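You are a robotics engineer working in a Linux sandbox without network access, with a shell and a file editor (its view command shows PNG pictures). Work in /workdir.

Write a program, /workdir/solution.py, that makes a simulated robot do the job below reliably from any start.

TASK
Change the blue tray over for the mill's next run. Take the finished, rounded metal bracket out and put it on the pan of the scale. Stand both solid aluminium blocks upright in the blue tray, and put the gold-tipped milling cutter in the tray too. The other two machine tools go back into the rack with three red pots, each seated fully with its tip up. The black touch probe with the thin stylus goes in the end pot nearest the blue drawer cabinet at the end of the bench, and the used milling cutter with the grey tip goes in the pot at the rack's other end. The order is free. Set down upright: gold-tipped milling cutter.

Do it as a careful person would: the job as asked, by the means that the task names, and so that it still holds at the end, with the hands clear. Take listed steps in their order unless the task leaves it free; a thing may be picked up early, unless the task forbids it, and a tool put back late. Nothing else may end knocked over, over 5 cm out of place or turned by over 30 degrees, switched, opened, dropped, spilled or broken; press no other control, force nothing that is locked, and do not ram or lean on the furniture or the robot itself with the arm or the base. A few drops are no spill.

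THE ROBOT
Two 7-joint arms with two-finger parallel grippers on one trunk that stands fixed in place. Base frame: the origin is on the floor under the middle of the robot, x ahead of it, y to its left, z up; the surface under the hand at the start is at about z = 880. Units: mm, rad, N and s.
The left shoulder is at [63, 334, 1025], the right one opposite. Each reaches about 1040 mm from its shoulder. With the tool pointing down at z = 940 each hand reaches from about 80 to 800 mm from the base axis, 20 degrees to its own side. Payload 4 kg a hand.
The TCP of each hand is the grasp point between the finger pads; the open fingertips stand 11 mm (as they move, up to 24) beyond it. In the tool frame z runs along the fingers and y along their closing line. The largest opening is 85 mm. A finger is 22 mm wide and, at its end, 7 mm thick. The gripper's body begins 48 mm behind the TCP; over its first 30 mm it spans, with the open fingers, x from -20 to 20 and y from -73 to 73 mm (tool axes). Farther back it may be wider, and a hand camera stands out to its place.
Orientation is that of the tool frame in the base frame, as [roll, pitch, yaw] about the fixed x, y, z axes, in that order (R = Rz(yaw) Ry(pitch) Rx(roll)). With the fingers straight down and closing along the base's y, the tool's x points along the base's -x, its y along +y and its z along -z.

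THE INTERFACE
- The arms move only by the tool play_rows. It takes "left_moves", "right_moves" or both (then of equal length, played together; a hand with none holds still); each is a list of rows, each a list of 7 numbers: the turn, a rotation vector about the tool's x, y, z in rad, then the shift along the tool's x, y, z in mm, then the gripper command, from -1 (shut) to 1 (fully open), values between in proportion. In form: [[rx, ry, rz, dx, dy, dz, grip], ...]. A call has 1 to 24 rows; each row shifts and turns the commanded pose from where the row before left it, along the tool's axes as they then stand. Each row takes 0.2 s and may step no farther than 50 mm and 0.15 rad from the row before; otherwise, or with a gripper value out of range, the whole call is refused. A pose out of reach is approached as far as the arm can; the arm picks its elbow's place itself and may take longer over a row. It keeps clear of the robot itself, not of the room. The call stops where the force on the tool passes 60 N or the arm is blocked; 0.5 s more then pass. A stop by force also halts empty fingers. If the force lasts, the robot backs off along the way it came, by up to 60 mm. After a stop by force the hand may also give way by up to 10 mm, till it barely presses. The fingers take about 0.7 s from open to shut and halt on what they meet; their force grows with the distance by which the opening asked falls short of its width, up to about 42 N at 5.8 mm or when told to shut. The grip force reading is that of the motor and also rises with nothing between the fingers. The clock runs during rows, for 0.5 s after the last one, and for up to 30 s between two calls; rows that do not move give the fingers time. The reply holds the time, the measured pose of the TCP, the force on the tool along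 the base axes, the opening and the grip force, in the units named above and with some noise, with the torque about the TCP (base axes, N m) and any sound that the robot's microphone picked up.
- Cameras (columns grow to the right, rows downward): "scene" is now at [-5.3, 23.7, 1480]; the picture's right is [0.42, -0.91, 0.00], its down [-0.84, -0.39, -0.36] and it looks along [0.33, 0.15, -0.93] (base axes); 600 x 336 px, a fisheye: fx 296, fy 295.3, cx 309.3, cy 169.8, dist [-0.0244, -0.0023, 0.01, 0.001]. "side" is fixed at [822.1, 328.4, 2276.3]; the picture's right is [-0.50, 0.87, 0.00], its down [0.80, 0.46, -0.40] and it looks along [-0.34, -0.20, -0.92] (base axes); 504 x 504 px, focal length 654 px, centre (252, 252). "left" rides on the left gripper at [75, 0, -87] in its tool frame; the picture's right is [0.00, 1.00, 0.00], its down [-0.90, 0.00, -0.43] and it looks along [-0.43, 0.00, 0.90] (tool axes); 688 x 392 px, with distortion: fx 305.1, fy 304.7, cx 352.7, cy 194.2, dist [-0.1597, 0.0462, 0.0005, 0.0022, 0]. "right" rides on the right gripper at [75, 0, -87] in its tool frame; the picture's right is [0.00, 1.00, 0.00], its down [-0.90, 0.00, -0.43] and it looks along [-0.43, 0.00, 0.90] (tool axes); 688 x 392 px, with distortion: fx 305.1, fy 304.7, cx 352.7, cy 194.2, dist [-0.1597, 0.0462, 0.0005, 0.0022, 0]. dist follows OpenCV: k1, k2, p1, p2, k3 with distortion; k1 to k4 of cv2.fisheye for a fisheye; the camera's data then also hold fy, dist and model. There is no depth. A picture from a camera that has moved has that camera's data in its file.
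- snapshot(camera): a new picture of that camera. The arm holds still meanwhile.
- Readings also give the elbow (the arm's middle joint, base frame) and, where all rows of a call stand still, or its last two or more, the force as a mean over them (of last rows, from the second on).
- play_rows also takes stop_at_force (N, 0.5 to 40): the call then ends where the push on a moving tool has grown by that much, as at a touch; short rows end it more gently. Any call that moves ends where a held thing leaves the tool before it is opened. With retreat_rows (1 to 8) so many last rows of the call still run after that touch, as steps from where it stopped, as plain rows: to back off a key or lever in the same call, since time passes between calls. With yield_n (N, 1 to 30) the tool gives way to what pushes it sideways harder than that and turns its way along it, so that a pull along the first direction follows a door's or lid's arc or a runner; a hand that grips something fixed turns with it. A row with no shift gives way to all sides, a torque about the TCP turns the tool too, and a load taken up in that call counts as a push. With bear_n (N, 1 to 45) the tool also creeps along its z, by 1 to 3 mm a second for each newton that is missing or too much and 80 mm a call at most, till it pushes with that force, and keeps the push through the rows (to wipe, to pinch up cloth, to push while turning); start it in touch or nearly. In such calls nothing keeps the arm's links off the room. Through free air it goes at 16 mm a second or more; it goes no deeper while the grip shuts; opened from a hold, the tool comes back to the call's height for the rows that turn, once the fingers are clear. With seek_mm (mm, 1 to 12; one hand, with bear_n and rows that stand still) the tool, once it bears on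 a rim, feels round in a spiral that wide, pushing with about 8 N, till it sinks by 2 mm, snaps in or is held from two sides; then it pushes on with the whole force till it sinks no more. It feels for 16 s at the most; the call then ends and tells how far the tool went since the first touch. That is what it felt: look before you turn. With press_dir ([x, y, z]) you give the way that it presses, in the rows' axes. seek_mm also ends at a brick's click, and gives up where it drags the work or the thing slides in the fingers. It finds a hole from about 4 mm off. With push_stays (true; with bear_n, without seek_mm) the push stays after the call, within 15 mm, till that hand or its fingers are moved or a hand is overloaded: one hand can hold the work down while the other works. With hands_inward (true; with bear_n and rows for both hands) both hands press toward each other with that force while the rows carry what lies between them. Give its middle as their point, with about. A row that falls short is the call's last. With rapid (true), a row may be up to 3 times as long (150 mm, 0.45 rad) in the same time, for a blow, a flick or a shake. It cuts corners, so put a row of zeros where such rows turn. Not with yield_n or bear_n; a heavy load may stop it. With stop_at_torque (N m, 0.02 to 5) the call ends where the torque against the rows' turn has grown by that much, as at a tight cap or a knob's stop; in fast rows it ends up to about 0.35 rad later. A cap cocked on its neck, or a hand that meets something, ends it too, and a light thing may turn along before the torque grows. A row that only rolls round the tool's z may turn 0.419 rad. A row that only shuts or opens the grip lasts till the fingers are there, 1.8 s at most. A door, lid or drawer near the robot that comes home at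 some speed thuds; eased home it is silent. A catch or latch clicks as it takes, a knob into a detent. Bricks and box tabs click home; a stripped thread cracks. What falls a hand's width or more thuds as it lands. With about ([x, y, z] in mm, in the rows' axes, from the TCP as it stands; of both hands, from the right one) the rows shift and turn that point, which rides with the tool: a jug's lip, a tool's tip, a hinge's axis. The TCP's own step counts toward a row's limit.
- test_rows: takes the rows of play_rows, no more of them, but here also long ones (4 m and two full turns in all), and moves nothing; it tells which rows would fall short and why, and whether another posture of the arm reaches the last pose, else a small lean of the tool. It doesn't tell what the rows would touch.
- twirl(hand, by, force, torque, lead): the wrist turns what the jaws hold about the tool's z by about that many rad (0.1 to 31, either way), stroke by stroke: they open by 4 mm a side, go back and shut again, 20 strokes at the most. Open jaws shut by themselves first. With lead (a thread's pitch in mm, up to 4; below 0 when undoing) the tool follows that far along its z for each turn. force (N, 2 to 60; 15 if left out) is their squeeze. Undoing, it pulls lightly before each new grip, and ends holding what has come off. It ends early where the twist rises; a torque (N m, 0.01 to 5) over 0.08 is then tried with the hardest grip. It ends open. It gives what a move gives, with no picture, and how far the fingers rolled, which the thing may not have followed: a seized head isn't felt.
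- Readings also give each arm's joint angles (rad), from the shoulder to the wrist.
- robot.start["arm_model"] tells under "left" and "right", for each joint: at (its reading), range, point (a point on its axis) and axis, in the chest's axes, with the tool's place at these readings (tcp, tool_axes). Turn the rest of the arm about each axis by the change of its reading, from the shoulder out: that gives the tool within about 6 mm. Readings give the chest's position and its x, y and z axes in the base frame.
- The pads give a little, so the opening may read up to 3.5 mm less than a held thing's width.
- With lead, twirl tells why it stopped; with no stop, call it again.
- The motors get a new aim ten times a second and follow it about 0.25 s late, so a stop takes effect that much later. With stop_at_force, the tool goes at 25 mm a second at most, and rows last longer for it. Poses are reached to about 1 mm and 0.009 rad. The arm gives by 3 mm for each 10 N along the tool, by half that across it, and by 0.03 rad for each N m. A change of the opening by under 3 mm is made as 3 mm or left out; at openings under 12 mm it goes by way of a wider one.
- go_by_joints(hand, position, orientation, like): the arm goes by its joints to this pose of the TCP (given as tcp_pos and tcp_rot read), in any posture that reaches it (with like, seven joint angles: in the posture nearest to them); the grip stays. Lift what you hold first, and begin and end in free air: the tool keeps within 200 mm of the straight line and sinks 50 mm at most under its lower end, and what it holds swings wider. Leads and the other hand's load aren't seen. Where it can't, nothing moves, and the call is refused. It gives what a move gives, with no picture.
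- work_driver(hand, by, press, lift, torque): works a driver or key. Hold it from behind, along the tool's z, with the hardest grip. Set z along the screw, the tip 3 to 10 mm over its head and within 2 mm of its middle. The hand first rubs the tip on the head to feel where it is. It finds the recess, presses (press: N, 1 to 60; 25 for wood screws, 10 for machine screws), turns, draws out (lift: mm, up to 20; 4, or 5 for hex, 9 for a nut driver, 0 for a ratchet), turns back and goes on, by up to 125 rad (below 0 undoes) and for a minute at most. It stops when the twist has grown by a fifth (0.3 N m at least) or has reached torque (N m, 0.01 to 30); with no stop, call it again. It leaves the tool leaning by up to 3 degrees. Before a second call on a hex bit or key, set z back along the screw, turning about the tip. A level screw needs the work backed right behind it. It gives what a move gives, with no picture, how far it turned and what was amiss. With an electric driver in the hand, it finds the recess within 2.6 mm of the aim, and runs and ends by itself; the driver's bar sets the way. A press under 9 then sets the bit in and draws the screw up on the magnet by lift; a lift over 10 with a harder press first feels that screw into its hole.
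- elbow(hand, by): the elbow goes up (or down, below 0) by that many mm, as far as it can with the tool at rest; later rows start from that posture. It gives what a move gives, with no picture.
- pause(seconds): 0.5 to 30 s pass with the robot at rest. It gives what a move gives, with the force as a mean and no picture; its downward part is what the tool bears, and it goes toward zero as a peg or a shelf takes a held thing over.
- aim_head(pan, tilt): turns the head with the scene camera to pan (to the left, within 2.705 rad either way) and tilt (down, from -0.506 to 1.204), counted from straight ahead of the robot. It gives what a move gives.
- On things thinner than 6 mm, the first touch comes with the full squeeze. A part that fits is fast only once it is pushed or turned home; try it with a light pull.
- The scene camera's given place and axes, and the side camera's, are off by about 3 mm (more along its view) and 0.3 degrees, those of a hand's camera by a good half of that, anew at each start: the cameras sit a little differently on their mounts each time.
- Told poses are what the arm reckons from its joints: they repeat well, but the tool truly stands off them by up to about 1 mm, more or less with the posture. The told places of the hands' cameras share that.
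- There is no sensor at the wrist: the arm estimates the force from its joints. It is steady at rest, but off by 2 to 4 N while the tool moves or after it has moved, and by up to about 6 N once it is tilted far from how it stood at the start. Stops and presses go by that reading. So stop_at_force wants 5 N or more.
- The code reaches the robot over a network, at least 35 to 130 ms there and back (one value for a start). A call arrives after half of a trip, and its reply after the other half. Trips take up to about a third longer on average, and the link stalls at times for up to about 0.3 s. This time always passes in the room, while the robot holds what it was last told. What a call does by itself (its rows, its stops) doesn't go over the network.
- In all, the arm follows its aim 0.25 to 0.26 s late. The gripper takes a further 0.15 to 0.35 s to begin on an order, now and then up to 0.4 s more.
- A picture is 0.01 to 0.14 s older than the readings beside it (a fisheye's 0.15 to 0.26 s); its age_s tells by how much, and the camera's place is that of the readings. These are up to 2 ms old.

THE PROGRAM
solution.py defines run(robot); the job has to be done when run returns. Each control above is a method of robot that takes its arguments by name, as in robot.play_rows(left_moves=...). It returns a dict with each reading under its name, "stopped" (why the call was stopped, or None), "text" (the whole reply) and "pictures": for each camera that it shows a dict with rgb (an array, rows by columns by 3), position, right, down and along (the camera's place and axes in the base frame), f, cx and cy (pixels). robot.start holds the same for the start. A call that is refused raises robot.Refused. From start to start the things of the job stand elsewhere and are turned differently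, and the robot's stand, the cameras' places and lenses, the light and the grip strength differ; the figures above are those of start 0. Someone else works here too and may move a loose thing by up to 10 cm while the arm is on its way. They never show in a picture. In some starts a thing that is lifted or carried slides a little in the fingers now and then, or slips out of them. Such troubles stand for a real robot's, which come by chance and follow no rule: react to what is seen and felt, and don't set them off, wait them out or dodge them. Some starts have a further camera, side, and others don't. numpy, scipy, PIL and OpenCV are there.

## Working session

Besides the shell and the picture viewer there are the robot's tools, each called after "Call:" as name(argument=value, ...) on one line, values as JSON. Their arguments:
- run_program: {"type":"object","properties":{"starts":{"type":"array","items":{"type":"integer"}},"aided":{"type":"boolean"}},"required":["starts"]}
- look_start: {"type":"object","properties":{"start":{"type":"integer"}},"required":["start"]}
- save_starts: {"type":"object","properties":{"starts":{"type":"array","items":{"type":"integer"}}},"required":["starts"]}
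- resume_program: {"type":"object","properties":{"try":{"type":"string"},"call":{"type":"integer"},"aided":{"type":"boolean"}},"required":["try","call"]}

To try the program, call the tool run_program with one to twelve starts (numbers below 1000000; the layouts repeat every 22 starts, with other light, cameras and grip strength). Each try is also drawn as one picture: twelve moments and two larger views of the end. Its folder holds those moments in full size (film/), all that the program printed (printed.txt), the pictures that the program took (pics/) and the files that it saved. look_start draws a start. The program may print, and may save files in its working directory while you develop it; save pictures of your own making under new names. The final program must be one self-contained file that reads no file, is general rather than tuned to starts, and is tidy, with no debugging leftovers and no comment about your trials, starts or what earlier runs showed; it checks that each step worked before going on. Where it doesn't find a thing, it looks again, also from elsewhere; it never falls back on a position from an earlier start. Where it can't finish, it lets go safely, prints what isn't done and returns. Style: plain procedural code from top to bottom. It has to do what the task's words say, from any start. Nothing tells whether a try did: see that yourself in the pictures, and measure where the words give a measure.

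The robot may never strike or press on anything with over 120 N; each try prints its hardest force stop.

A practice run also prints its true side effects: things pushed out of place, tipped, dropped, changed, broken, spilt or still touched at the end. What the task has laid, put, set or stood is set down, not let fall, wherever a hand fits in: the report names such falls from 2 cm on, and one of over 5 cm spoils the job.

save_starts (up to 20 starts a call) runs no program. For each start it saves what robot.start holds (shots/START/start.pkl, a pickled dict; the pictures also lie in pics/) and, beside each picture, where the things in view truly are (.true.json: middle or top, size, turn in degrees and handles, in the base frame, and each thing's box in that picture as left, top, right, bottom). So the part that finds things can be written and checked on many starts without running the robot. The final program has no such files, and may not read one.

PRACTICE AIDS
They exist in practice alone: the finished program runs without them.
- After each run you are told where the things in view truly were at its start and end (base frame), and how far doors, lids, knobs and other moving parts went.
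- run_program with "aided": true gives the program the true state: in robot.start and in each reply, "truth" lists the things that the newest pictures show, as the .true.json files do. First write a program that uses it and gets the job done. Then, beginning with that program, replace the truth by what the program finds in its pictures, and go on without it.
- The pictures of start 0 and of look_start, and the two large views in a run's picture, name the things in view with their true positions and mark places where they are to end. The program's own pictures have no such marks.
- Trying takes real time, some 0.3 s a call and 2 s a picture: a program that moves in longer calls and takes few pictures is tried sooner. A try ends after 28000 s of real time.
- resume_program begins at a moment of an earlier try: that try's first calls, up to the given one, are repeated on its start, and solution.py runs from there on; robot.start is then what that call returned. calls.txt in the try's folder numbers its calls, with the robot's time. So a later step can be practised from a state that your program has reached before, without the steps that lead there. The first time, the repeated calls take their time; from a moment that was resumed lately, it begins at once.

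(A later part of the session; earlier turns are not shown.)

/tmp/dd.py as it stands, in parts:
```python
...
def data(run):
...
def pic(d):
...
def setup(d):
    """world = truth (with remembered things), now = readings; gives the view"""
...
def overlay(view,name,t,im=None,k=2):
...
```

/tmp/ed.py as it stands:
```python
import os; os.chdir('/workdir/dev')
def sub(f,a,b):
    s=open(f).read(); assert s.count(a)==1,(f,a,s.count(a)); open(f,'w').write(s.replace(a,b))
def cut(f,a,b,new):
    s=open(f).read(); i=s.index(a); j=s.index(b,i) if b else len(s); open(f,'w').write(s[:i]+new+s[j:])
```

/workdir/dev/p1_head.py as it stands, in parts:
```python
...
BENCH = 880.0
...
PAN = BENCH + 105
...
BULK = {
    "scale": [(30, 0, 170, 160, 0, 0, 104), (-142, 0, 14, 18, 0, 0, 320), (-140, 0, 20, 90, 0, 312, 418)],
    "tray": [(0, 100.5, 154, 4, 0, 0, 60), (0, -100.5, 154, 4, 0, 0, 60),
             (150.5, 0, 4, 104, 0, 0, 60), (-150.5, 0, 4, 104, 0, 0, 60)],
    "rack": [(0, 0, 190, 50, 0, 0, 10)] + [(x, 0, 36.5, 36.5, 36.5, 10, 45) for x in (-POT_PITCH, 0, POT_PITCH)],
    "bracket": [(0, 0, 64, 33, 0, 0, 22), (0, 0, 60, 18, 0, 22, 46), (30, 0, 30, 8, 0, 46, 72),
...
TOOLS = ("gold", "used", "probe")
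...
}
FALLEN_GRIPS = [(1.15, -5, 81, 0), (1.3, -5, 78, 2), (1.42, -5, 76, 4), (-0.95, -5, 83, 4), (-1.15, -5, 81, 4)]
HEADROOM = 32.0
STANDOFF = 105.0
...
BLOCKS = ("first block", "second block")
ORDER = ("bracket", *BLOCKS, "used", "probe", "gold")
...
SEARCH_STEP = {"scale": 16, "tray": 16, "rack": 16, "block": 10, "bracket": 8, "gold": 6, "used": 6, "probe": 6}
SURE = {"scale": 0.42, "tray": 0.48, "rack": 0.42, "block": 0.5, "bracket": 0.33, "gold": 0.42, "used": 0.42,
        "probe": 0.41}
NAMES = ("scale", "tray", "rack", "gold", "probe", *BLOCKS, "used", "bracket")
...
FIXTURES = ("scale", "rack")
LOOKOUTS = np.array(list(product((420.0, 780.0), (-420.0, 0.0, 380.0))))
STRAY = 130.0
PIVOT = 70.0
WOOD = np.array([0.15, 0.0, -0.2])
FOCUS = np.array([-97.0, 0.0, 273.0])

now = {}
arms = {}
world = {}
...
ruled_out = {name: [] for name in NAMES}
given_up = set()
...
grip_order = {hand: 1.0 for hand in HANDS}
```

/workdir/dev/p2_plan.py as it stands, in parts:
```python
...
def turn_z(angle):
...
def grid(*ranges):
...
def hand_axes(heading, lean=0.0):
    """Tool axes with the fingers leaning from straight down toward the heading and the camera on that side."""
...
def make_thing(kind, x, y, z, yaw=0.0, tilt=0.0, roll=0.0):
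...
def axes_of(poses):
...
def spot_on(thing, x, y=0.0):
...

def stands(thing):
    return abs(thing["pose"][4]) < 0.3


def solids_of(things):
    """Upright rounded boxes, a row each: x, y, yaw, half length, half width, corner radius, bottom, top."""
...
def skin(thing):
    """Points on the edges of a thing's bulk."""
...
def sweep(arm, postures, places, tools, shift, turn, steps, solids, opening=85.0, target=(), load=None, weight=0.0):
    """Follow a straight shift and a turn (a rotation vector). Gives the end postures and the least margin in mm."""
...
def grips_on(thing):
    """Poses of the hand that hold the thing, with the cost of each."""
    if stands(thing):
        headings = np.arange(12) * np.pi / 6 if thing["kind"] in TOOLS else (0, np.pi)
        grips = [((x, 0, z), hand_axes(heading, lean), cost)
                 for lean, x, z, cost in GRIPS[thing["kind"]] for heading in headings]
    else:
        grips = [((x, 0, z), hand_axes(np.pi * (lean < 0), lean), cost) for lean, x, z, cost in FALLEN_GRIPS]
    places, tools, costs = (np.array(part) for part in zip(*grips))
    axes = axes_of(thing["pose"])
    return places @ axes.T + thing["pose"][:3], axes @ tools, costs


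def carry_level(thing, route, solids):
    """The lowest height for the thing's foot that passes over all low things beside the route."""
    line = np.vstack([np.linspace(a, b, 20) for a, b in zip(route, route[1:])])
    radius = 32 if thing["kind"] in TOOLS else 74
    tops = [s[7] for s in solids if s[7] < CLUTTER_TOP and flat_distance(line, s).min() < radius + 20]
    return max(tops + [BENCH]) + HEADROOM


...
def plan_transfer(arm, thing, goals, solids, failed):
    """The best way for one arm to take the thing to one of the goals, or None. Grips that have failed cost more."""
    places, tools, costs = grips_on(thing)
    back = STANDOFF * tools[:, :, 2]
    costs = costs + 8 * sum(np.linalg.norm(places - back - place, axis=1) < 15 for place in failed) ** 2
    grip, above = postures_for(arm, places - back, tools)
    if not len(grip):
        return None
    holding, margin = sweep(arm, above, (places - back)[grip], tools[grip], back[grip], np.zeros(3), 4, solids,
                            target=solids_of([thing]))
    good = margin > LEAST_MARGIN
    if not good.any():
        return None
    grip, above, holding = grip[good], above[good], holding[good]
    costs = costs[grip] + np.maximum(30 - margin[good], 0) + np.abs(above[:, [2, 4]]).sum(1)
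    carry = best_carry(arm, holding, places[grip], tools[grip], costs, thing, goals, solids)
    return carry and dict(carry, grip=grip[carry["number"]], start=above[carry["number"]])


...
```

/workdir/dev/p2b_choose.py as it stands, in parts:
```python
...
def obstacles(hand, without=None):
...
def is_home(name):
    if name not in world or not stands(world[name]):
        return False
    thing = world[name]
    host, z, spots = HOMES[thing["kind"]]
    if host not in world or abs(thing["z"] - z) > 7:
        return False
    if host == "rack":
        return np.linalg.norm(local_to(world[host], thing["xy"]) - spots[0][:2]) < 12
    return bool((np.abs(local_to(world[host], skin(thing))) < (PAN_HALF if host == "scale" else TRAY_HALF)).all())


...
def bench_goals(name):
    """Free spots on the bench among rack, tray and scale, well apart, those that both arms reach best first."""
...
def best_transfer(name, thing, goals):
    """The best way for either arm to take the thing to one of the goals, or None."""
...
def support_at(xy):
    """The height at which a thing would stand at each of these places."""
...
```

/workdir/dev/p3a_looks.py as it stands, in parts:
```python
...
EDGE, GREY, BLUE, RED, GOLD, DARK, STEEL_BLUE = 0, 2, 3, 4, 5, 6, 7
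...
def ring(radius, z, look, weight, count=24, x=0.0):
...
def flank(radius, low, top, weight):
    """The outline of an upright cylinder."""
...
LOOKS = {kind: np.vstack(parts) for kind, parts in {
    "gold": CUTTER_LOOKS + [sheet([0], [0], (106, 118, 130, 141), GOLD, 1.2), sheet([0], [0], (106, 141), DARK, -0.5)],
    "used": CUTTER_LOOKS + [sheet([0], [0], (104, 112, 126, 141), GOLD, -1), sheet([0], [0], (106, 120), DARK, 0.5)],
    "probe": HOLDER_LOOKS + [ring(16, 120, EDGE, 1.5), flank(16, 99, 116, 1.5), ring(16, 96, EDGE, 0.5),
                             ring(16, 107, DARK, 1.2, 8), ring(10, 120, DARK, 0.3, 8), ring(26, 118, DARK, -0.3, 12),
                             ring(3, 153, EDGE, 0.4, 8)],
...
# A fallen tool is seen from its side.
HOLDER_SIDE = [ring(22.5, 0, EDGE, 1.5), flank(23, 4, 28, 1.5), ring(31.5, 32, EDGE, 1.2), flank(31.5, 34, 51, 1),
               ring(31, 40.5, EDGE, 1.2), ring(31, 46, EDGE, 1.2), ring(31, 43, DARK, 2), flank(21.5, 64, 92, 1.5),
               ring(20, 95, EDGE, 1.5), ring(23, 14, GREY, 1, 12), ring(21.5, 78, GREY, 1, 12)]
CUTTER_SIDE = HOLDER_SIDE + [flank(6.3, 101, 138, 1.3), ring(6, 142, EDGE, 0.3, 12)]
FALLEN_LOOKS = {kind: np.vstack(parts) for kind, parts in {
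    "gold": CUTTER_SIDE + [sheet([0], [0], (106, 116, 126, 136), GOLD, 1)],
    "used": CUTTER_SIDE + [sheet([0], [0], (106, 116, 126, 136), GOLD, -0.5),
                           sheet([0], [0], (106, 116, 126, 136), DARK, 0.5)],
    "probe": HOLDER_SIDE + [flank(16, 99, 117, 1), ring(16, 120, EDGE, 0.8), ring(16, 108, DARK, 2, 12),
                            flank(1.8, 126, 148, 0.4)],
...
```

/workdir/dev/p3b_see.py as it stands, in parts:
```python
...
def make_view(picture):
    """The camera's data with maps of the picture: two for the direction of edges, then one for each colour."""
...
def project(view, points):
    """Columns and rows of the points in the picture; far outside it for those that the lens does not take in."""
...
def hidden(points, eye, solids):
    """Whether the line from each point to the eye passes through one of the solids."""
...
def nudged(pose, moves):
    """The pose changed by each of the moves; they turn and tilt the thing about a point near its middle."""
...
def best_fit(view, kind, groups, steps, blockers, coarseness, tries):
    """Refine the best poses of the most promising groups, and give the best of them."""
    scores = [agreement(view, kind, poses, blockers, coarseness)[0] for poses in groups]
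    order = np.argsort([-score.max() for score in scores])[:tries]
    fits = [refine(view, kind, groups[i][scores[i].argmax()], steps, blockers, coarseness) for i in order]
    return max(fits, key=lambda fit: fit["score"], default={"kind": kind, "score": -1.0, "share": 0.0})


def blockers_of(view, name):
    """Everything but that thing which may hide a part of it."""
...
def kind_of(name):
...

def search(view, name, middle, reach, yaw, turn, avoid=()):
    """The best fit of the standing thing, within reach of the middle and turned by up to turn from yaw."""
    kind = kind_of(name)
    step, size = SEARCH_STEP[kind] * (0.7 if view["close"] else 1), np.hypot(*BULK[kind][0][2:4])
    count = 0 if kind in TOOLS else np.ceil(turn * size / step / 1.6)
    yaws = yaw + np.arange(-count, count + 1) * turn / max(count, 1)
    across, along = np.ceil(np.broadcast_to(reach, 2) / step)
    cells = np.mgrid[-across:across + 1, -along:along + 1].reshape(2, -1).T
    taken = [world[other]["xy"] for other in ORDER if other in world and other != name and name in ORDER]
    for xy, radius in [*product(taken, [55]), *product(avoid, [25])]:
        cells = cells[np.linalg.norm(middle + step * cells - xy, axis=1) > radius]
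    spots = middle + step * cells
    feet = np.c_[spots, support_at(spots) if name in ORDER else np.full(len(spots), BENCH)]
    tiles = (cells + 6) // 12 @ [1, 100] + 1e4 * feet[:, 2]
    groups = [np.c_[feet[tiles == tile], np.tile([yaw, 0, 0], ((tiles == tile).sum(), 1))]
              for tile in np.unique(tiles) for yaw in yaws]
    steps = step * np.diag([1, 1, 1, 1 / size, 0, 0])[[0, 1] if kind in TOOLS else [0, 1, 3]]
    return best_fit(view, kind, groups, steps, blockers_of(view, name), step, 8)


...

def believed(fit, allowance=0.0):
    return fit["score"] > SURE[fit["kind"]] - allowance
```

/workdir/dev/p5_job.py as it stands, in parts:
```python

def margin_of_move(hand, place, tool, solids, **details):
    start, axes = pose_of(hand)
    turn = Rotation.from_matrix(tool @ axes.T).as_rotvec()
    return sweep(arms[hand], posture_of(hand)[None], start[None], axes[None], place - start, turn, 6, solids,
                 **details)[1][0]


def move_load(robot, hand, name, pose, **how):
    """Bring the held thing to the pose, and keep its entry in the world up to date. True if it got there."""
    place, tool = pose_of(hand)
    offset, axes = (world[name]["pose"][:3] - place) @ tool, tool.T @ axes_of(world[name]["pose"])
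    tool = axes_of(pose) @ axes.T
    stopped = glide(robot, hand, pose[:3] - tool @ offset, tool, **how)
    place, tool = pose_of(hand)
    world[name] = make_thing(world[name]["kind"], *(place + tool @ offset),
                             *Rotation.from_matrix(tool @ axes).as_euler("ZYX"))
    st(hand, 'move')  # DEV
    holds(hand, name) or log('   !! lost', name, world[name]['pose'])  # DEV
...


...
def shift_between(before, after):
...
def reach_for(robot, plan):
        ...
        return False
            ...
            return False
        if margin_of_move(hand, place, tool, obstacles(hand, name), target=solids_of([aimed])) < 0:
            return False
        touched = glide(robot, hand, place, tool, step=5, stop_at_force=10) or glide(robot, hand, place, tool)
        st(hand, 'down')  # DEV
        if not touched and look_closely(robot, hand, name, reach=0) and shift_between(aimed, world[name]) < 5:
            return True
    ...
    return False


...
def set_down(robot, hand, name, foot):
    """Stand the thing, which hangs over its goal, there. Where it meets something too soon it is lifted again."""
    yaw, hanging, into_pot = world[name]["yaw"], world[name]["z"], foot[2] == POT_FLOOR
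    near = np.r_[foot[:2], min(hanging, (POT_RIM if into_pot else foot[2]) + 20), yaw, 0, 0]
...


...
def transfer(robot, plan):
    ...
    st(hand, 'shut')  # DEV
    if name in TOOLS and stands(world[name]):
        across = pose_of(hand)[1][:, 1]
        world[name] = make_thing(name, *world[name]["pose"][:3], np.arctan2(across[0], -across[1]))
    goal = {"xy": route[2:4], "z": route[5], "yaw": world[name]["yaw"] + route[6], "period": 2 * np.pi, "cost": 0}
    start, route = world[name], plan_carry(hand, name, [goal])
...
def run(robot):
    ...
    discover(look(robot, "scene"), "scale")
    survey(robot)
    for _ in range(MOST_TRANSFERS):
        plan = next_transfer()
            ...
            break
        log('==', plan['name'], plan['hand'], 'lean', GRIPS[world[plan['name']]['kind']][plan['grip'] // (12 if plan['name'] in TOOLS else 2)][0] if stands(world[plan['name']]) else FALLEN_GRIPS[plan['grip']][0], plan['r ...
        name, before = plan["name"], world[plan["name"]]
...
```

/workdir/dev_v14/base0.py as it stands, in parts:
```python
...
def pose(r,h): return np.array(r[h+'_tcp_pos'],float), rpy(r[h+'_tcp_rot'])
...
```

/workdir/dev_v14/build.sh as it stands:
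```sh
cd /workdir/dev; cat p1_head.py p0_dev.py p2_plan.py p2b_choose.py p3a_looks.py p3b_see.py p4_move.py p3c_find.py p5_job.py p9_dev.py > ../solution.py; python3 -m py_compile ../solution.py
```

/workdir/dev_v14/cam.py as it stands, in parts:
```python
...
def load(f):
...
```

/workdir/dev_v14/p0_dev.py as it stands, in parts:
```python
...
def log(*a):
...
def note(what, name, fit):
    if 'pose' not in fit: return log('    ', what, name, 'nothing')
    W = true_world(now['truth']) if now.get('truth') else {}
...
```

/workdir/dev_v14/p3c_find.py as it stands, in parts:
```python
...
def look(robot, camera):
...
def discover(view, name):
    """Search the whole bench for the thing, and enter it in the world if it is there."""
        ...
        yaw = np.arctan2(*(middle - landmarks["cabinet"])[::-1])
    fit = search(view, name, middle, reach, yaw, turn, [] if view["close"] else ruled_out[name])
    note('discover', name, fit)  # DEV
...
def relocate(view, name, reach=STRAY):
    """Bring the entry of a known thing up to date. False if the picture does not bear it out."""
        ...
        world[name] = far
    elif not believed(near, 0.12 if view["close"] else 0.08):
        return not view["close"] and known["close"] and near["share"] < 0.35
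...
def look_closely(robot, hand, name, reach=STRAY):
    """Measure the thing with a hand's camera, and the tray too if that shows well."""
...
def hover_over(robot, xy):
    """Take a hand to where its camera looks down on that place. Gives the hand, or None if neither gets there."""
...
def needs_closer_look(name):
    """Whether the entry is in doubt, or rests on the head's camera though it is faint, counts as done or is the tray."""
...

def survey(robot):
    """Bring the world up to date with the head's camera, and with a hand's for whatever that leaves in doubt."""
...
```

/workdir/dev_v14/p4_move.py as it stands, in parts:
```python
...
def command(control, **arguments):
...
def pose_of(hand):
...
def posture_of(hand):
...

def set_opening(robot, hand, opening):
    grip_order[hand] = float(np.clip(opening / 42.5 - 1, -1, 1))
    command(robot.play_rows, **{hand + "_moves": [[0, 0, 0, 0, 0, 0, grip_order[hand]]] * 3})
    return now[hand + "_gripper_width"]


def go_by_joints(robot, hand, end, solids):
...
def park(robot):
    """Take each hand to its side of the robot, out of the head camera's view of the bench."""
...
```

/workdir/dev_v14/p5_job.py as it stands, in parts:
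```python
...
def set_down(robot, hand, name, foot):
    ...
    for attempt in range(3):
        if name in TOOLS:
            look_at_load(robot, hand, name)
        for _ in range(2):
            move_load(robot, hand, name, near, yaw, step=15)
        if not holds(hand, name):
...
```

```bash
cd /workdir/dev; python3 - <<'E'
exec(open('/tmp/ed.py').read())
cut('p3a_looks.py','HOLDER_SIDE =','FALLEN_LOOKS','''HOLDER_SIDE = [ring(22.5, 0, EDGE, 1.2), flank(22.5, 3, 20, 1.2), ring(31.5, 31.5, EDGE, 1), flank(31.5, 34, 52, 1),
               ring(31.5, 40.5, EDGE, 1.5), ring(31.5, 43, DARK, 1.5), ring(31.5, 45.3, EDGE, 1.5),
               ring(31.5, 54.5, EDGE, 1.2), flank(21, 65, 77, 1), flank(20, 81, 93, 1), ring(20, 95.4, EDGE, 1.5),
               ring(23, 16, GREY, 1, 12), ring(21, 78, GREY, 0.8, 12)]
CUTTER_SIDE = HOLDER_SIDE + [flank(6.5, 101, 138, 1.3), ring(6.5, 142, EDGE, 0.3, 12)]
''')
cut('p3b_see.py','def search(','def believed','''def rested(view, fit):
    """The fit moved along the line of sight till it rests on its support, where that lies within its likely error."""
    points = skin(fit)
    lowest, sight = points[points[:, 2].argmin()], points.mean(0) - view["position"]
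    share = (support_at(lowest[None, :2])[0] - lowest[2]) / sight[2]
    return dict(fit, **moved_by(fit, share * sight)) if abs(share) < 0.05 else fit


def search(view, name, middle, reach, yaw, turn, tilts=(0.0,), avoid=()):
    """The best fit of the thing within reach of the middle, turned by up to turn from yaw, with one of the tilts."""
    kind, fallen = kind_of(name), any(tilts)
    step = SEARCH_STEP[kind] * (0.7 if view["close"] else 1) * (1.3 if fallen else 1)
    size = PIVOT if fallen else np.hypot(*BULK[kind][0][2:4])
    count = 0 if kind in TOOLS and not fallen else np.ceil(turn * size / step / 1.6)
    yaws = yaw + np.arange(-count, count + 1) * turn / max(count, 1)
    across, along = np.ceil(np.broadcast_to(reach, 2) / step)
    cells = np.mgrid[-across:across + 1, -along:along + 1].reshape(2, -1).T
    taken = [world[other]["xy"] for other in ORDER if other in world and other != name and name in ORDER]
    for xy, radius in [*product(taken, [55]), *product(avoid, [25])]:
        cells = cells[np.linalg.norm(middle + step * cells - xy, axis=1) > radius]
    spots = middle + step * cells
    floors = support_at(spots) if name in ORDER else np.full(len(spots), BENCH)
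    tiles = (cells + 6) // 12 @ [1, 100] + 1e4 * floors
    patches = [np.c_[spots, floors, np.zeros((len(spots), 3))][tiles == tile] for tile in np.unique(tiles)]
    stances = [(-skin(make_thing(kind, 0, 0, 0, 0, tilt))[:, 2].min(), tilt) for tilt in tilts]
    groups = [patch + [0, 0, lift, yaw, tilt, 0] for patch in patches for yaw in yaws for lift, tilt in stances]
    free = [0, 1, 2, 3, 4] if fallen else [0, 1] if kind in TOOLS else [0, 1, 3]
    steps, blockers = step * np.diag([1, 1, 1, 1 / size, 1.5 / size, 0])[free], blockers_of(view, name)
    fit = best_fit(dict(view, looks=FALLEN_LOOKS if fallen else LOOKS), kind, groups, steps, blockers, step, 8)
    return rested(view, fit) if fallen and groups else fit


def search_round(view, name, reach, turn):
    known = world[name]
    return search(view, name, known["xy"], reach, known["yaw"], turn, [0.0 if stands(known) else known["pose"][4]])


''')
sub('p3b_see.py','return dict(fit, **moved_by(fit, share * sight)) if abs(share) < 0.05 else fit','''pose = fit["pose"] + np.r_[share * sight, 0, 0, 0] * (abs(share) < 0.05)
    return dict(fit, pose=pose, xy=pose[:2], z=pose[2])''')
sub('p3c_find.py','yaw, turn, [] if view["close"] else ruled_out[name])','yaw, turn, avoid=[] if view["close"] else ruled_out[name])')
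sub('p1_head.py','PIVOT = 70.0\n','PIVOT = 70.0\nFALLEN_TILTS = (1.83, 1.52, 1.2, 0.85, 0.45)\n')
sub('p2_plan.py','abs(thing["pose"][4]) < 0.3','abs(thing["pose"][4]) < 0.18')
E
cat > /tmp/f4.py <<'E'
import sys; sys.path.insert(0,'/tmp')
from f1 import *
import time
TP=pickle.load(open('/tmp/TP.pkl','rb'))
L=list(fallen())[int(sys.argv[1])::2]
for d,n,t in L:
    view,W=setup(d); T=make_thing(n,*TP[d['run'],n])
    for m in TOOLS:
        if (d['run'],m) in TP and m in world and abs(world[m]['pose'][4])>.1: world[m]=make_thing(m,*TP[d['run'],m])
    world[n]=T; t0=time.time()
    near=search_round(view,n,10,.06)
    c=T['xy']+[60,-45]; reach=200
    f=search(view,n,c,reach,0,np.pi,FALLEN_TILTS); t1=time.time()
    u=search(view,n,c,reach,0,0)
    mid=lambda f:f['pose'][:3]+axes_of(f['pose'])@[0,0,80]
    ang=lambda f:np.arccos(np.clip(axes_of(f['pose'])[:,2]@axes_of(T['pose'])[:,2],-1,1))
    print(d['run'][9:],d['cam'][0],n,t['tilt'],'near %.2f'%near['score'],'share %.2f'%near['share'],'| far %.2f'%f['score'],'err %.0f %.2f'%(np.linalg.norm(mid(f)-mid(T)),ang(f)),'| up %.2f at %.0f'%(u['score'],np.linalg.norm(mid(u)-mid(T))),'%.0fs'%(t1-t0),flush=True)
E
cd /tmp; python3 f4.py 0 > /tmp/o0 & python3 /tmp/f4.py 1 > /tmp/o1; wait; cat /tmp/o0 /tmp/o1
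```

```text
Still running in the background as job /tmp/bash_jobs.1000/3e115b805e74 (pid 4685).
```

```bash
cat /tmp/o0 /tmp/o1; top -bn1 | head -12 | tail -6
```

```text
220 s used 105 near 0.14 share 0.72 | far 0.30 err 335 2.07 | up 0.29 at 86 23s
220 s probe 103 near 0.18 share 1.00 | far 0.23 err 93 1.59 | up 0.17 at 159 23s
220 s gold 106 near 0.29 share 1.00 | far 0.31 err 182 2.30 | up 0.17 at 207 31s
221 s used 47 near 0.28 share 0.96 | far 0.31 err 27 1.05 | up 0.28 at 269 29s
221 s probe 52 near 0.34 share 0.95 | far 0.36 err 23 0.23 | up 0.21 at 44 33s
221 s gold 60 near 0.23 share 0.63 | far 0.31 err 232 1.38 | up 0.22 at 39 33s
222 s used 106 near 0.29 share 1.00 | far 0.32 err 22 0.40 | up 0.24 at 132 26s
222 s gold 106 near 0.27 share 1.00 | far 0.29 err 131 2.16 | up 0.16 at 218 29s
223 s probe 90 near 0.33 share 0.92 | far 0.36 err 160 1.50 | up 0.25 at 184 35s
223 s gold 106 near 0.26 share 1.00 | far 0.25 err 216 1.88 | up 0.39 at 214 25s
225 s used 86 near 0.38 share 1.00 | far 0.42 err 108 1.18 | up 0.35 at 90 29s
225 s probe 103 near 0.34 share 1.00 | far 0.34 err 26 0.42 | up 0.12 at 81 28s
225 s gold 105 near 0.26 share 0.42 | far 0.29 err 108 0.22 | up 0.14 at 361 29s
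226 s used 106 near 0.15 share 0.95 | far 0.27 err 161 1.11 | up 0.31 at 153 25s
226 s probe 73 near 0.23 share 0.84 | far 0.22 err 193 1.95 | up 0.18 at 75 27s
226 s gold 86 near 0.36 share 0.99 | far 0.27 err 107 1.29 | up 0.18 at 88 27s
227 s probe 103 near 0.22 share 1.00 | far 0.19 err 283 2.76 | up 0.17 at 191 28s
227 s gold 20 near 0.37 share 0.91 | far 0.30 err 143 0.38 | up 0.26 at 23 30s
228 s used 86 near 0.28 share 1.00 | far 0.41 err 117 1.12 | up 0.36 at 89 31s
228 s gold 34 near 0.34 share 0.90 | far 0.38 err 201 0.52 | up 0.33 at 262 34s
220 r used 105 near 0.43 share 0.98 | far 0.43 err 1 0.03 | up 0.34 at 76 65s
220 l probe 103 near 0.31 share 1.00 | far 0.42 err 1 0.00 | up 0.17 at 63 71s
220 r gold 106 near 0.56 share 1.00 | far 0.56 err 0 0.00 | up 0.27 at 73 81s
221 l used 47 near 0.39 share 1.00 | far 0.43 err 5 0.07 | up 0.28 at 15 77s
221 l probe 52 near 0.43 share 0.97 | far 0.43 err 1 0.03 | up 0.25 at 22 86s
221 r gold 60 near 0.30 share 1.00 | far 0.47 err 249 0.82 | up 0.26 at 183 72s
222 r used 106 near 0.41 share 1.00 | far 0.41 err 1 0.03 | up 0.38 at 226 66s
  PID USER      PR  NI    VIRT    RES    SHR S  %CPU  %MEM     TIME+ COMMAND
 4690 agent     20   0  643584 258600  47700 R  99.2   6.3   9:47.39 python3.13
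    1 root      10 -10   65932  13832   9984 S   5.0   0.3   0:46.54 process_a+
    2 root      20   0       0      0      0 S   0.0   0.0   0:00.00 kthreadd
    3 root      20   0       0      0      0 S   0.0   0.0   0:00.00 pool_work+
    4 root       0 -20       0      0      0 I   0.0   0.0   0:00.00 kworker/R+
```

```bash
tail -13 /tmp/o1
```

```text
222 r gold 106 near 0.55 share 1.00 | far 0.55 err 1 0.01 | up 0.25 at 61 76s
223 r probe 90 near 0.43 share 0.93 | far 0.38 err 171 1.28 | up 0.29 at 129 83s
223 r gold 106 near 0.51 share 1.00 | far 0.51 err 1 0.03 | up 0.30 at 73 64s
225 r used 86 near 0.39 share 1.00 | far 0.44 err 169 1.60 | up 0.37 at 69 79s
225 l probe 103 near 0.55 share 1.00 | far 0.55 err 1 0.02 | up 0.23 at 83 79s
225 r gold 105 near 0.40 share 1.00 | far 0.39 err 1 0.01 | up 0.21 at 74 73s
226 l used 106 near 0.34 share 0.99 | far 0.34 err 3 0.04 | up 0.33 at 73 67s
226 r probe 73 near 0.40 share 1.00 | far 0.40 err 4 0.04 | up 0.17 at 206 76s
226 r gold 86 near 0.36 share 0.99 | far 0.27 err 171 1.79 | up 0.27 at 68 80s
227 l probe 103 near 0.53 share 1.00 | far 0.53 err 1 0.01 | up 0.22 at 231 74s
227 r gold 20 near 0.47 share 1.00 | far 0.47 err 7 0.03 | up 0.56 at 12 81s
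228 r used 86 near 0.32 share 0.95 | far 0.45 err 158 1.59 | up 0.38 at 70 93s
228 r gold 34 near 0.39 share 0.98 | far 0.39 err 8 0.04 | up 0.42 at 29 81s
```

```bash
cd /tmp; cat > /tmp/f5.py <<'E'
import sys; sys.path.insert(0,'/tmp')
from f1 import *
import time
TP=pickle.load(open('/tmp/TP.pkl','rb')); ims=[]
for d,n,t in fallen():
    if d['cam']=='scene' or d['run'][9:]+n not in sys.argv[2:]: continue
    view,W=setup(d); T=make_thing(n,*TP[d['run'],n]); world[n]=T
    print({m:world[m]['pose'][:3] for m in TOOLS if m in world})
    f=search(view,n,T['xy']+[20,-15],110,0,np.pi,FALLEN_TILTS); print(f['pose'],f['score'],f['share'],T['pose'])
    ims.append(overlay(dict(view,looks=FALLEN_LOOKS),n,f,k=2)[100:700,300:1100])
cv2.imwrite(sys.argv[1],np.hstack(ims))
E
python3 f5.py /tmp/v/a.png 225used 226gold & python3 f5.py /tmp/v/b.png 223probe 228used; wait; python3 -c "
import cv2,numpy as np
cv2.imwrite('/tmp/v/c.png',cv2.resize(np.vstack([cv2.imread('/tmp/v/a.png'),cv2.imread('/tmp/v/b.png')]),None,fx=.8,fy=.8))"
```

```text
{'gold': array([ 239., -101.,  893.]), 'used': array([352.92, -69.81, 909.05]), 'probe': array([637., 146., 880.])}
[352.   -69.96 907.86   2.8    1.46   0.  ] 0.38693246 1.0 [352.92 -69.81 909.05   2.81   1.5    0.  ]
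{'gold': array([ 353.54, -116.6 ,  909.05]), 'used': array([462.,  -6., 853.]), 'probe': array([ 528., -223.,  862.])}
[ 354.61 -120.1   907.7    -2.92    1.46    0.  ] 0.35920927 0.9909035779260158 [ 353.54 -116.6   909.05    3.44    1.5     0.  ]
{'gold': array([ 240., -100.,  893.]), 'used': array([526.,  43., 884.]), 'probe': array([ 340.4 , -150.59,  912.  ])}
[ 340.5  -149.57  909.8     1.53    1.52    0.  ] 0.4322376 0.9262460386055891 [ 340.4  -150.59  912.      1.53    1.57    0.  ]
{'gold': array([ 240., -200.,  893.]), 'used': array([ 351.54, -182.74,  909.05]), 'probe': array([534.,  86., 880.])}
[ 350.56 -184.34  907.9     2.8     1.46    0.  ] 0.31835952 0.9372346876895088 [ 351.54 -182.74  909.05    2.82    1.5     0.  ]
```

```bash
cd /workdir/dev; python3 - <<'E'
exec(open('/tmp/ed.py').read())
sub('p3b_see.py','''    stances = [(-skin(make_thing(kind, 0, 0, 0, 0, tilt))[:, 2].min(), tilt) for tilt in tilts]
    groups = [patch + [0, 0, lift, yaw, tilt, 0] for patch in patches for yaw in yaws for lift, tilt in stances]
''','''    stances = nudged(np.zeros(6), grid([0], [0], [0], yaws, tilts, [0]))
    stances[:, 2] -= [skin(make_thing(kind, *stance))[:, 2].min() for stance in stances]
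    groups = [patch + stance for patch in patches for stance in stances]
''')
sub('p3b_see.py','''    known = world[name]
    return search(view, name, known["xy"], reach, known["yaw"], turn, [0.0 if stands(known) else known["pose"][4]])
''','''    known = world[name]
    tilts = [0.0] if stands(known) else known["pose"][4] + np.array([-0.1, 0, 0.1])
    return search(view, name, middle_of(known), reach, known["yaw"], turn, tilts)
''')
sub('p2_plan.py','def stands','''def middle_of(thing):
    return spot_on(thing, PIVOT * np.sin(thing["pose"][4]))


def stands''')
sub('p3b_see.py','def believed','''def changed_places(before, view, things):
    """Places on the bench where the view differs most from an earlier one, other than behind the things."""
    old, new = (np.log(picture["rgb"].astype(np.float32) + 30) for picture in (before, view))
    change = np.abs(cv2.GaussianBlur(new - old - np.median(new - old, (0, 1)), (0, 0), 1.5)).max(2)
    spots = grid(range(130, 1100, 10), range(-850, 850, 10), [BENCH + 28])
    column, row = (part[None].astype(np.float32) for part in project(view, spots))
    changed = cv2.remap(change, column, row, cv2.INTER_LINEAR)[0] > 0.15
    spots = spots[changed]
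    spots, places = spots[~hidden(spots, view["position"], solids_of(things) + [0, 0, 0, 6, 6, 6, 0, 6]), :2], []
    while len(spots) > 4 and len(places) < 3:
        near = np.linalg.norm(spots[:, None] - spots, axis=2) < 70
        densest = near[near.sum(1).argmax()]
        places.append(spots[densest].mean(0))
        spots = spots[np.linalg.norm(spots - places[-1], axis=1) > 90]
    return places


def believed''')
E
cat > /tmp/f6.py <<'E'
import sys; sys.path.insert(0,'/tmp')
from f1 import *
TP=pickle.load(open('/tmp/TP.pkl','rb'))
for r in sorted(glob.glob('/workdir/runs/015_*')):
    D=[d for d in data(r) if d['cam']=='scene' and d['tag'].startswith(('survey','run '))]
    for a,b in zip(D,D[1:]):
        n=b['tag'][4:]
        if (b['run'],n) not in TP: continue
        va,W=setup(a); old=[t for m,t in W.items() if m==n]; vb=make_view(pic(b))
        P=changed_places(va,vb,old); T=middle_of(make_thing(n,*TP[b['run'],n]))
        print(b['run'][9:],n,[int(np.linalg.norm(p-T)) for p in P],end='; ')
E
python3 /tmp/f6.py
cat > /tmp/f7.py <<'E'
import sys; sys.path.insert(0,'/tmp')
from f1 import *
import time
TP=pickle.load(open('/tmp/TP.pkl','rb'))
L=[x for x in fallen() if x[0]['cam']!='scene'][int(sys.argv[1])::2]
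for d,n,t in L:
    view,W=setup(d); T=make_thing(n,*TP[d['run'],n])
    for m in TOOLS:
        if (d['run'],m) in TP and m in world and abs(world[m]['pose'][4])>.1: world[m]=make_thing(m,*TP[d['run'],m])
    world[n]=T; t0=time.time()
    near=search_round(view,n,10,.06)
    f=search(view,n,middle_of(T)+[25,-20],60,0,np.pi,FALLEN_TILTS); t1=time.time()
    g=search(view,n,middle_of(T)+view['axes'][:2,0]*170,60,0,np.pi,FALLEN_TILTS)
    mid=lambda f:f['pose'][:3]+axes_of(f['pose'])@[0,0,80]
    ang=lambda f:np.arccos(np.clip(axes_of(f['pose'])[:,2]@axes_of(T['pose'])[:,2],-1,1))
    print(d['run'][9:],n,t['tilt'],'near %.2f'%near['score'],'| far %.2f'%f['score'],'err %.0f %.2f'%(np.linalg.norm(mid(f)-mid(T)),ang(f)),'| false %.2f sh %.2f'%(g['score'],g['share']),'%.0fs'%(t1-t0),flush=True)
E
cd /tmp; python3 f7.py 0 > /tmp/o0 & python3 /tmp/f7.py 1 > /tmp/o1; wait; cat /tmp/o0 /tmp/o1
```

```text
220 used [23, 161, 256]; 220 probe [21, 363, 164]; 220 gold [27, 274, 169]; 221 used [12, 133, 95]; 221 probe [28, 264, 165]; 221 gold [49, 109, 181]; 222 used [27, 128, 858]; 222 gold [3, 1103, 496]; 223 probe [12, 150, 495]; 223 gold [16, 242]; 225 used [11, 127, 606]; 225 probe [144, 20, 180]; 225 gold [112, 259, 136]; 226 used [21, 287, 132]; 226 probe [23, 226, 78]; 226 gold [17]; 227 probe [30, 133]; 227 gold [65]; 228 used [36, 393, 68]; 228 gold [26, 131]; 220 used 105 near 0.43 | far 0.43 err 2 0.04 | false 0.06 sh 0.52 12s
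220 gold 106 near 0.56 | far 0.56 err 0 0.01 | false 0.21 sh 1.00 14s
221 probe 52 near 0.43 | far 0.43 err 1 0.03 | false 0.20 sh 0.86 15s
222 used 106 near 0.41 | far 0.40 err 2 0.05 | false 0.11 sh 0.65 11s
223 probe 90 near 0.43 | far 0.43 err 2 0.05 | false 0.30 sh 0.39 17s
225 used 86 near 0.39 | far 0.41 err 50 1.72 | false 0.24 sh 0.96 12s
225 gold 105 near 0.40 | far 0.40 err 1 0.02 | false 0.00 sh 0.85 10s
226 probe 73 near 0.40 | far 0.39 err 1 0.04 | false 0.06 sh 0.67 16s
227 probe 103 near 0.53 | far 0.53 err 1 0.01 | false 0.02 sh 0.79 12s
228 used 86 near 0.32 | far 0.25 err 81 1.35 | false 0.12 sh 1.00 17s
220 probe 103 near 0.42 | far 0.41 err 1 0.00 | false 0.16 sh 1.00 13s
221 used 47 near 0.40 | far 0.41 err 4 0.05 | false 0.21 sh 0.73 16s
221 gold 60 near 0.30 | far 0.29 err 5 0.04 | false 0.09 sh 0.81 7s
222 gold 106 near 0.55 | far 0.55 err 1 0.02 | false 0.19 sh 1.00 14s
223 gold 106 near 0.51 | far 0.51 err 0 0.02 | false 0.13 sh 1.00 11s
225 probe 103 near 0.55 | far 0.55 err 1 0.03 | false 0.06 sh 0.48 13s
226 used 106 near 0.34 | far 0.31 err 85 1.59 | false 0.24 sh 0.38 15s
226 gold 86 near 0.36 | far 0.36 err 3 0.09 | false 0.01 sh 0.99 16s
227 gold 20 near 0.47 | far 0.47 err 7 0.03 | false 0.24 sh 0.23 15s
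228 gold 34 near 0.39 | far 0.39 err 8 0.04 | false 0.13 sh 0.81 15s
```

```bash
cd /workdir/dev; python3 - <<'E'
exec(open('/tmp/ed.py').read())
sub('p1_head.py','(1.83, 1.52, 1.2, 0.85, 0.45)','(1.83, 1.52, 1.2, 0.9)')
sub('p3b_see.py','''    fit = best_fit(dict(view, looks=FALLEN_LOOKS if fallen else LOOKS), kind, groups, steps, blockers, step, 8)
    return rested(view, fit) if fallen and groups else fit''','''    if fallen and groups:
        return rested(view, best_fit(dict(view, looks=FALLEN_LOOKS), kind, groups, steps, blockers, 0.6 * step, 20))
    return best_fit(view, kind, groups, steps, blockers, step, 8)''')
E
cd /tmp; python3 f7.py 0 > /tmp/o0 & python3 /tmp/f7.py 1 > /tmp/o1; wait; cat /tmp/o0 /tmp/o1
```

```text
220 used 105 near 0.43 | far 0.43 err 2 0.04 | false 0.08 sh 0.70 12s
220 gold 106 near 0.56 | far 0.56 err 0 0.02 | false 0.20 sh 1.00 14s
221 probe 52 near 0.43 | far 0.43 err 1 0.02 | false 0.22 sh 0.63 14s
222 used 106 near 0.40 | far 0.41 err 1 0.04 | false 0.10 sh 0.64 11s
223 probe 90 near 0.43 | far 0.43 err 2 0.05 | false 0.30 sh 0.39 16s
225 used 86 near 0.39 | far 0.39 err 2 0.04 | false 0.24 sh 0.95 12s
225 gold 105 near 0.40 | far 0.39 err 1 0.01 | false 0.04 sh 0.56 11s
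226 probe 73 near 0.40 | far 0.40 err 3 0.03 | false 0.05 sh 0.69 17s
227 probe 103 near 0.53 | far 0.53 err 1 0.01 | false 0.02 sh 0.71 13s
228 used 86 near 0.32 | far 0.33 err 1 0.02 | false 0.20 sh 0.54 13s
220 probe 103 near 0.42 | far 0.42 err 1 0.01 | false 0.19 sh 1.00 13s
221 used 47 near 0.40 | far 0.41 err 5 0.07 | false 0.14 sh 0.73 16s
221 gold 60 near 0.30 | far 0.30 err 4 0.04 | false 0.08 sh 0.87 8s
222 gold 106 near 0.55 | far 0.55 err 1 0.02 | false 0.16 sh 1.00 14s
223 gold 106 near 0.51 | far 0.51 err 0 0.02 | false 0.11 sh 1.00 11s
225 probe 103 near 0.55 | far 0.55 err 1 0.03 | false 0.09 sh 0.62 12s
226 used 106 near 0.34 | far 0.34 err 3 0.04 | false 0.22 sh 0.36 14s
226 gold 86 near 0.36 | far 0.36 err 3 0.09 | false 0.08 sh 0.78 17s
227 gold 20 near 0.47 | far 0.36 err 15 0.30 | false 0.16 sh 0.57 17s
228 gold 34 near 0.40 | far 0.27 err 26 0.38 | false 0.13 sh 0.81 12s
```

```bash
cd /workdir/dev; python3 - <<'E'
exec(open('/tmp/ed.py').read())
cut('p1_head.py','FALLEN_GRIPS','HEADROOM','''FALLEN_GRIPS = [(0.8, 84, 2), (1.0, 83, 1), (1.15, 81, 0), (1.3, 78, 2), (1.42, 76, 4), (-0.95, 83, 5), (-1.15, 81, 5)]
''')
sub('p1_head.py','PIVOT = 70.0\n','PIVOT = 70.0\nSURE_FALLEN = 0.3\n')
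sub('p2_plan.py','''        grips = [((x, 0, z), hand_axes(np.pi * (lean < 0), lean), cost) for lean, x, z, cost in FALLEN_GRIPS]
''','''        grips = [(turn_z(roll) @ [-5, 0, z], hand_axes(roll + np.pi * (lean < 0), lean), cost + 5 * abs(roll))
                 for lean, z, cost in FALLEN_GRIPS for roll in (0, -0.35, 0.35, -0.8, 0.8)]
''')
sub('p2_plan.py','def carry_level','''def opening_for(thing):
    return 85.0 if stands(thing) else 60.0


def carry_level''')
sub('p2_plan.py','''np.zeros(3), 4, solids,
                            target=''','''np.zeros(3), 4, solids,
                            opening_for(thing), ''')
sub('p3b_see.py','default={"kind": kind, "score": -1.0, "share": 0.0})','default=dict(make_thing(kind, 0, 0, 0), score=-1.0, share=0.0))')
sub('p3b_see.py','fit["score"] > SURE[fit["kind"]] - allowance','fit["score"] > (SURE[fit["kind"]] if stands(fit) else SURE_FALLEN) - allowance')
sub('p0_dev.py',"if 'pose' not in fit:","if fit['score'] == -1:")
sub('p2b_choose.py','spots[0][:2]) < 12','spots[0][:2]) < (7.5 if thing["close"] else 13)')
C='p3c_find.py'
sub(C,'''    known = world[name]
    near = far''','''    known = world[name]
    if not stands(known) and not view["close"]:
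        return True
    near = far''')
sub(C,'not believed(near, 0.12 if view["close"] else 0.08)','not believed(near, 0.07 if reach else 0.12)')
cut(C,'def survey',None,'''def find_fallen(robot, name, places):
    """Look down on each of the places for a tool that lies or leans there."""
    for xy in places:
        hand = name not in world and hover_over(robot, xy)
        if hand:
            fit = search(look(robot, hand), name, xy, 70, 0.0, np.pi, FALLEN_TILTS)
            note('!! fallen', name, fit)  # DEV
            if believed(fit) and fit["share"] > 0.5:
                world[name] = fit
            park(robot)


def find_missing(robot):
    """Go over the bench with the hands' cameras for things that are not in the world."""
    for xy in LOOKOUTS:
        missing = [name for name in NAMES if name not in world and name not in given_up]
        missing and log('   !! missing', missing)  # DEV
        hand = missing and hover_over(robot, xy)
        if hand:
            view = look(robot, hand)
            for name in missing:
                discover(view, name)
            park(robot)
    given_up.update(set(NAMES) - set(world))


def survey(robot, earlier_view=None, earlier_world=()):
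    """Bring the world up to date with the head's camera, and with a hand's for whatever that leaves in doubt."""
    park(robot)
    view = look(robot, "scene")
    for name in NAMES:
        if not (relocate(view, name) or discover(view, name)) and name in world and name not in FIXTURES:
            world[name] = dict(world[name], doubted=True)
    for name in [name for name in NAMES if name in world and needs_closer_look(name)]:
        log('   closer look', name)  # DEV
        hand = hover_over(robot, middle_of(world[name]))
        if hand and not look_closely(robot, hand, name):
            ruled_out[name].append(world.pop(name)["xy"])
        park(robot)
    for name in TOOLS:
        if name in earlier_world and name not in world:
            find_fallen(robot, name, changed_places(earlier_view, view, [*earlier_world.values(), *world.values()]))
    find_missing(robot)
    return view, dict(world)
''')
P='p5_job.py'
sub(P,'''        if margin_of_move(hand, place, tool, obstacles(hand, name), target=solids_of([aimed])) < 0:
            return False
''','''        if margin_of_move(hand, place, tool, obstacles(hand, name), aimed) < 0:
            return False
        set_opening(robot, hand, opening_for(aimed))
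''')
cut(P,'def margin_of_move','def move_load','''def margin_of_move(hand, place, tool, solids, thing):
    start, axes = pose_of(hand)
    turn = Rotation.from_matrix(tool @ axes.T).as_rotvec()
    return sweep(arms[hand], posture_of(hand)[None], start[None], axes[None], place - start, turn, 6, solids,
                 opening_for(thing), solids_of([thing]))[1][0]


''')
sub(P,'shift_between(aimed, world[name]) < 5:','shift_between(aimed, world[name]) < (5 if stands(aimed) else 9):')
cut(P,'''    if name in TOOLS and stands(world[name]):''','    goal = {','')
sub(P,'''    yaw, hanging, into_pot =''','''    if name in TOOLS:
        across = pose_of(hand)[1][:, 1]
        world[name] = make_thing(name, *world[name]["pose"][:3], np.arctan2(across[0], -across[1]))
    yaw, hanging, into_pot =''')
sub(P,'''    survey(robot)
    for _ in''','''    seen = survey(robot)
    for _ in''')
sub(P,'''        survey(robot)
        if name in world''','''        seen = survey(robot, *seen)
        if name in world''')
sub(P,"FALLEN_GRIPS[plan['grip']][0],","(FALLEN_GRIPS[plan['grip'] // 5][0], plan['grip'] % 5),")
sub('p4_move.py','''def set_opening(robot, hand, opening):
    grip_order[hand] = float(np.clip(opening / 42.5 - 1, -1, 1))
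    command(robot.play_rows, **{hand + "_moves": [[0, 0, 0, 0, 0, 0, grip_order[hand]]] * 3})
    return now[hand + "_gripper_width"]
''','''def set_opening(robot, hand, opening):
    order = float(np.clip(opening / 42.5 - 1, -1, 1))
    if order != grip_order[hand]:
        grip_order[hand] = order
        command(robot.play_rows, **{hand + "_moves": [[0, 0, 0, 0, 0, 0, order]] * 3})
''')
E
cat > /tmp/f8.py <<'E'
import sys; sys.path.insert(0,'/tmp')
from f1 import *
import time
TP=pickle.load(open('/tmp/TP.pkl','rb'))
L=[x for x in fallen() if x[0]['cam']=='scene' and x[2]['tilt']>40][int(sys.argv[1])::2]
for d,n,t in L:
    first=[e for e in data('/workdir/runs/'+d['run']) if e['tag'].startswith('look_closely')][1]
    world.clear(); world.update(first['world']); now.update(d['now'])
    for m in BLOCKS: pass
    world['bracket']=make_thing('bracket',*world['scale']['xy'],PAN,1.57)
    world[n]=make_thing(n,*TP[d['run'],n]); t0=time.time()
    p=best_transfer(n,world[n],bench_goals(n))
    print(d['run'][9:],n,t['tilt'],world[n]['pose'][[0,1,3]],p and (p['hand'],FALLEN_GRIPS[p['grip']//5][0],p['grip']%5,round(p['merit'])),'%.0fs'%(time.time()-t0),flush=True)
E
cd /tmp; python3 f8.py 0 > /tmp/o0 & python3 /tmp/f8.py 1 > /tmp/o1; wait; cat /tmp/o0 /tmp/o1
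```

```text
220 used 105 [675.29 -66.56   2.61] None 0s
220 gold 106 [ 303.37 -233.7     4.97] None 0s
221 probe 52 [454.32   4.09   3.12] ('right', 0.8, np.int64(0), -16) 23s
222 used 106 [ 749.42 -161.43    5.56] None 0s
223 probe 90 [ 340.4  -150.59    1.53] None 0s
225 used 86 [352.92 -69.81   2.81] None 0s
225 gold 105 [504.12 -80.65   1.62] None 0s
226 probe 73 [ 460.16 -194.57    5.87] None 0s
227 probe 103 [654.61 257.54   0.11] None 0s
220 probe 103 [870.95 329.03   4.69] None 0s
221 used 47 [531.95  -8.98   1.58] None 0s
221 gold 60 [376.95 -63.72   0.11] ('right', 0.8, np.int64(0), -1) 23s
222 gold 106 [ 389.71 -242.96    5.28] None 0s
223 gold 106 [ 334.95 -364.53    0.84] ('right', 1.15, np.int64(0), -1) 12s
225 probe 103 [703.32 160.74   0.36] None 0s
226 used 106 [534.75  -0.62   2.92] None 0s
226 gold 86 [ 353.54 -116.6     3.44] None 0s
228 used 86 [ 351.54 -182.74    2.82] None 0s
```

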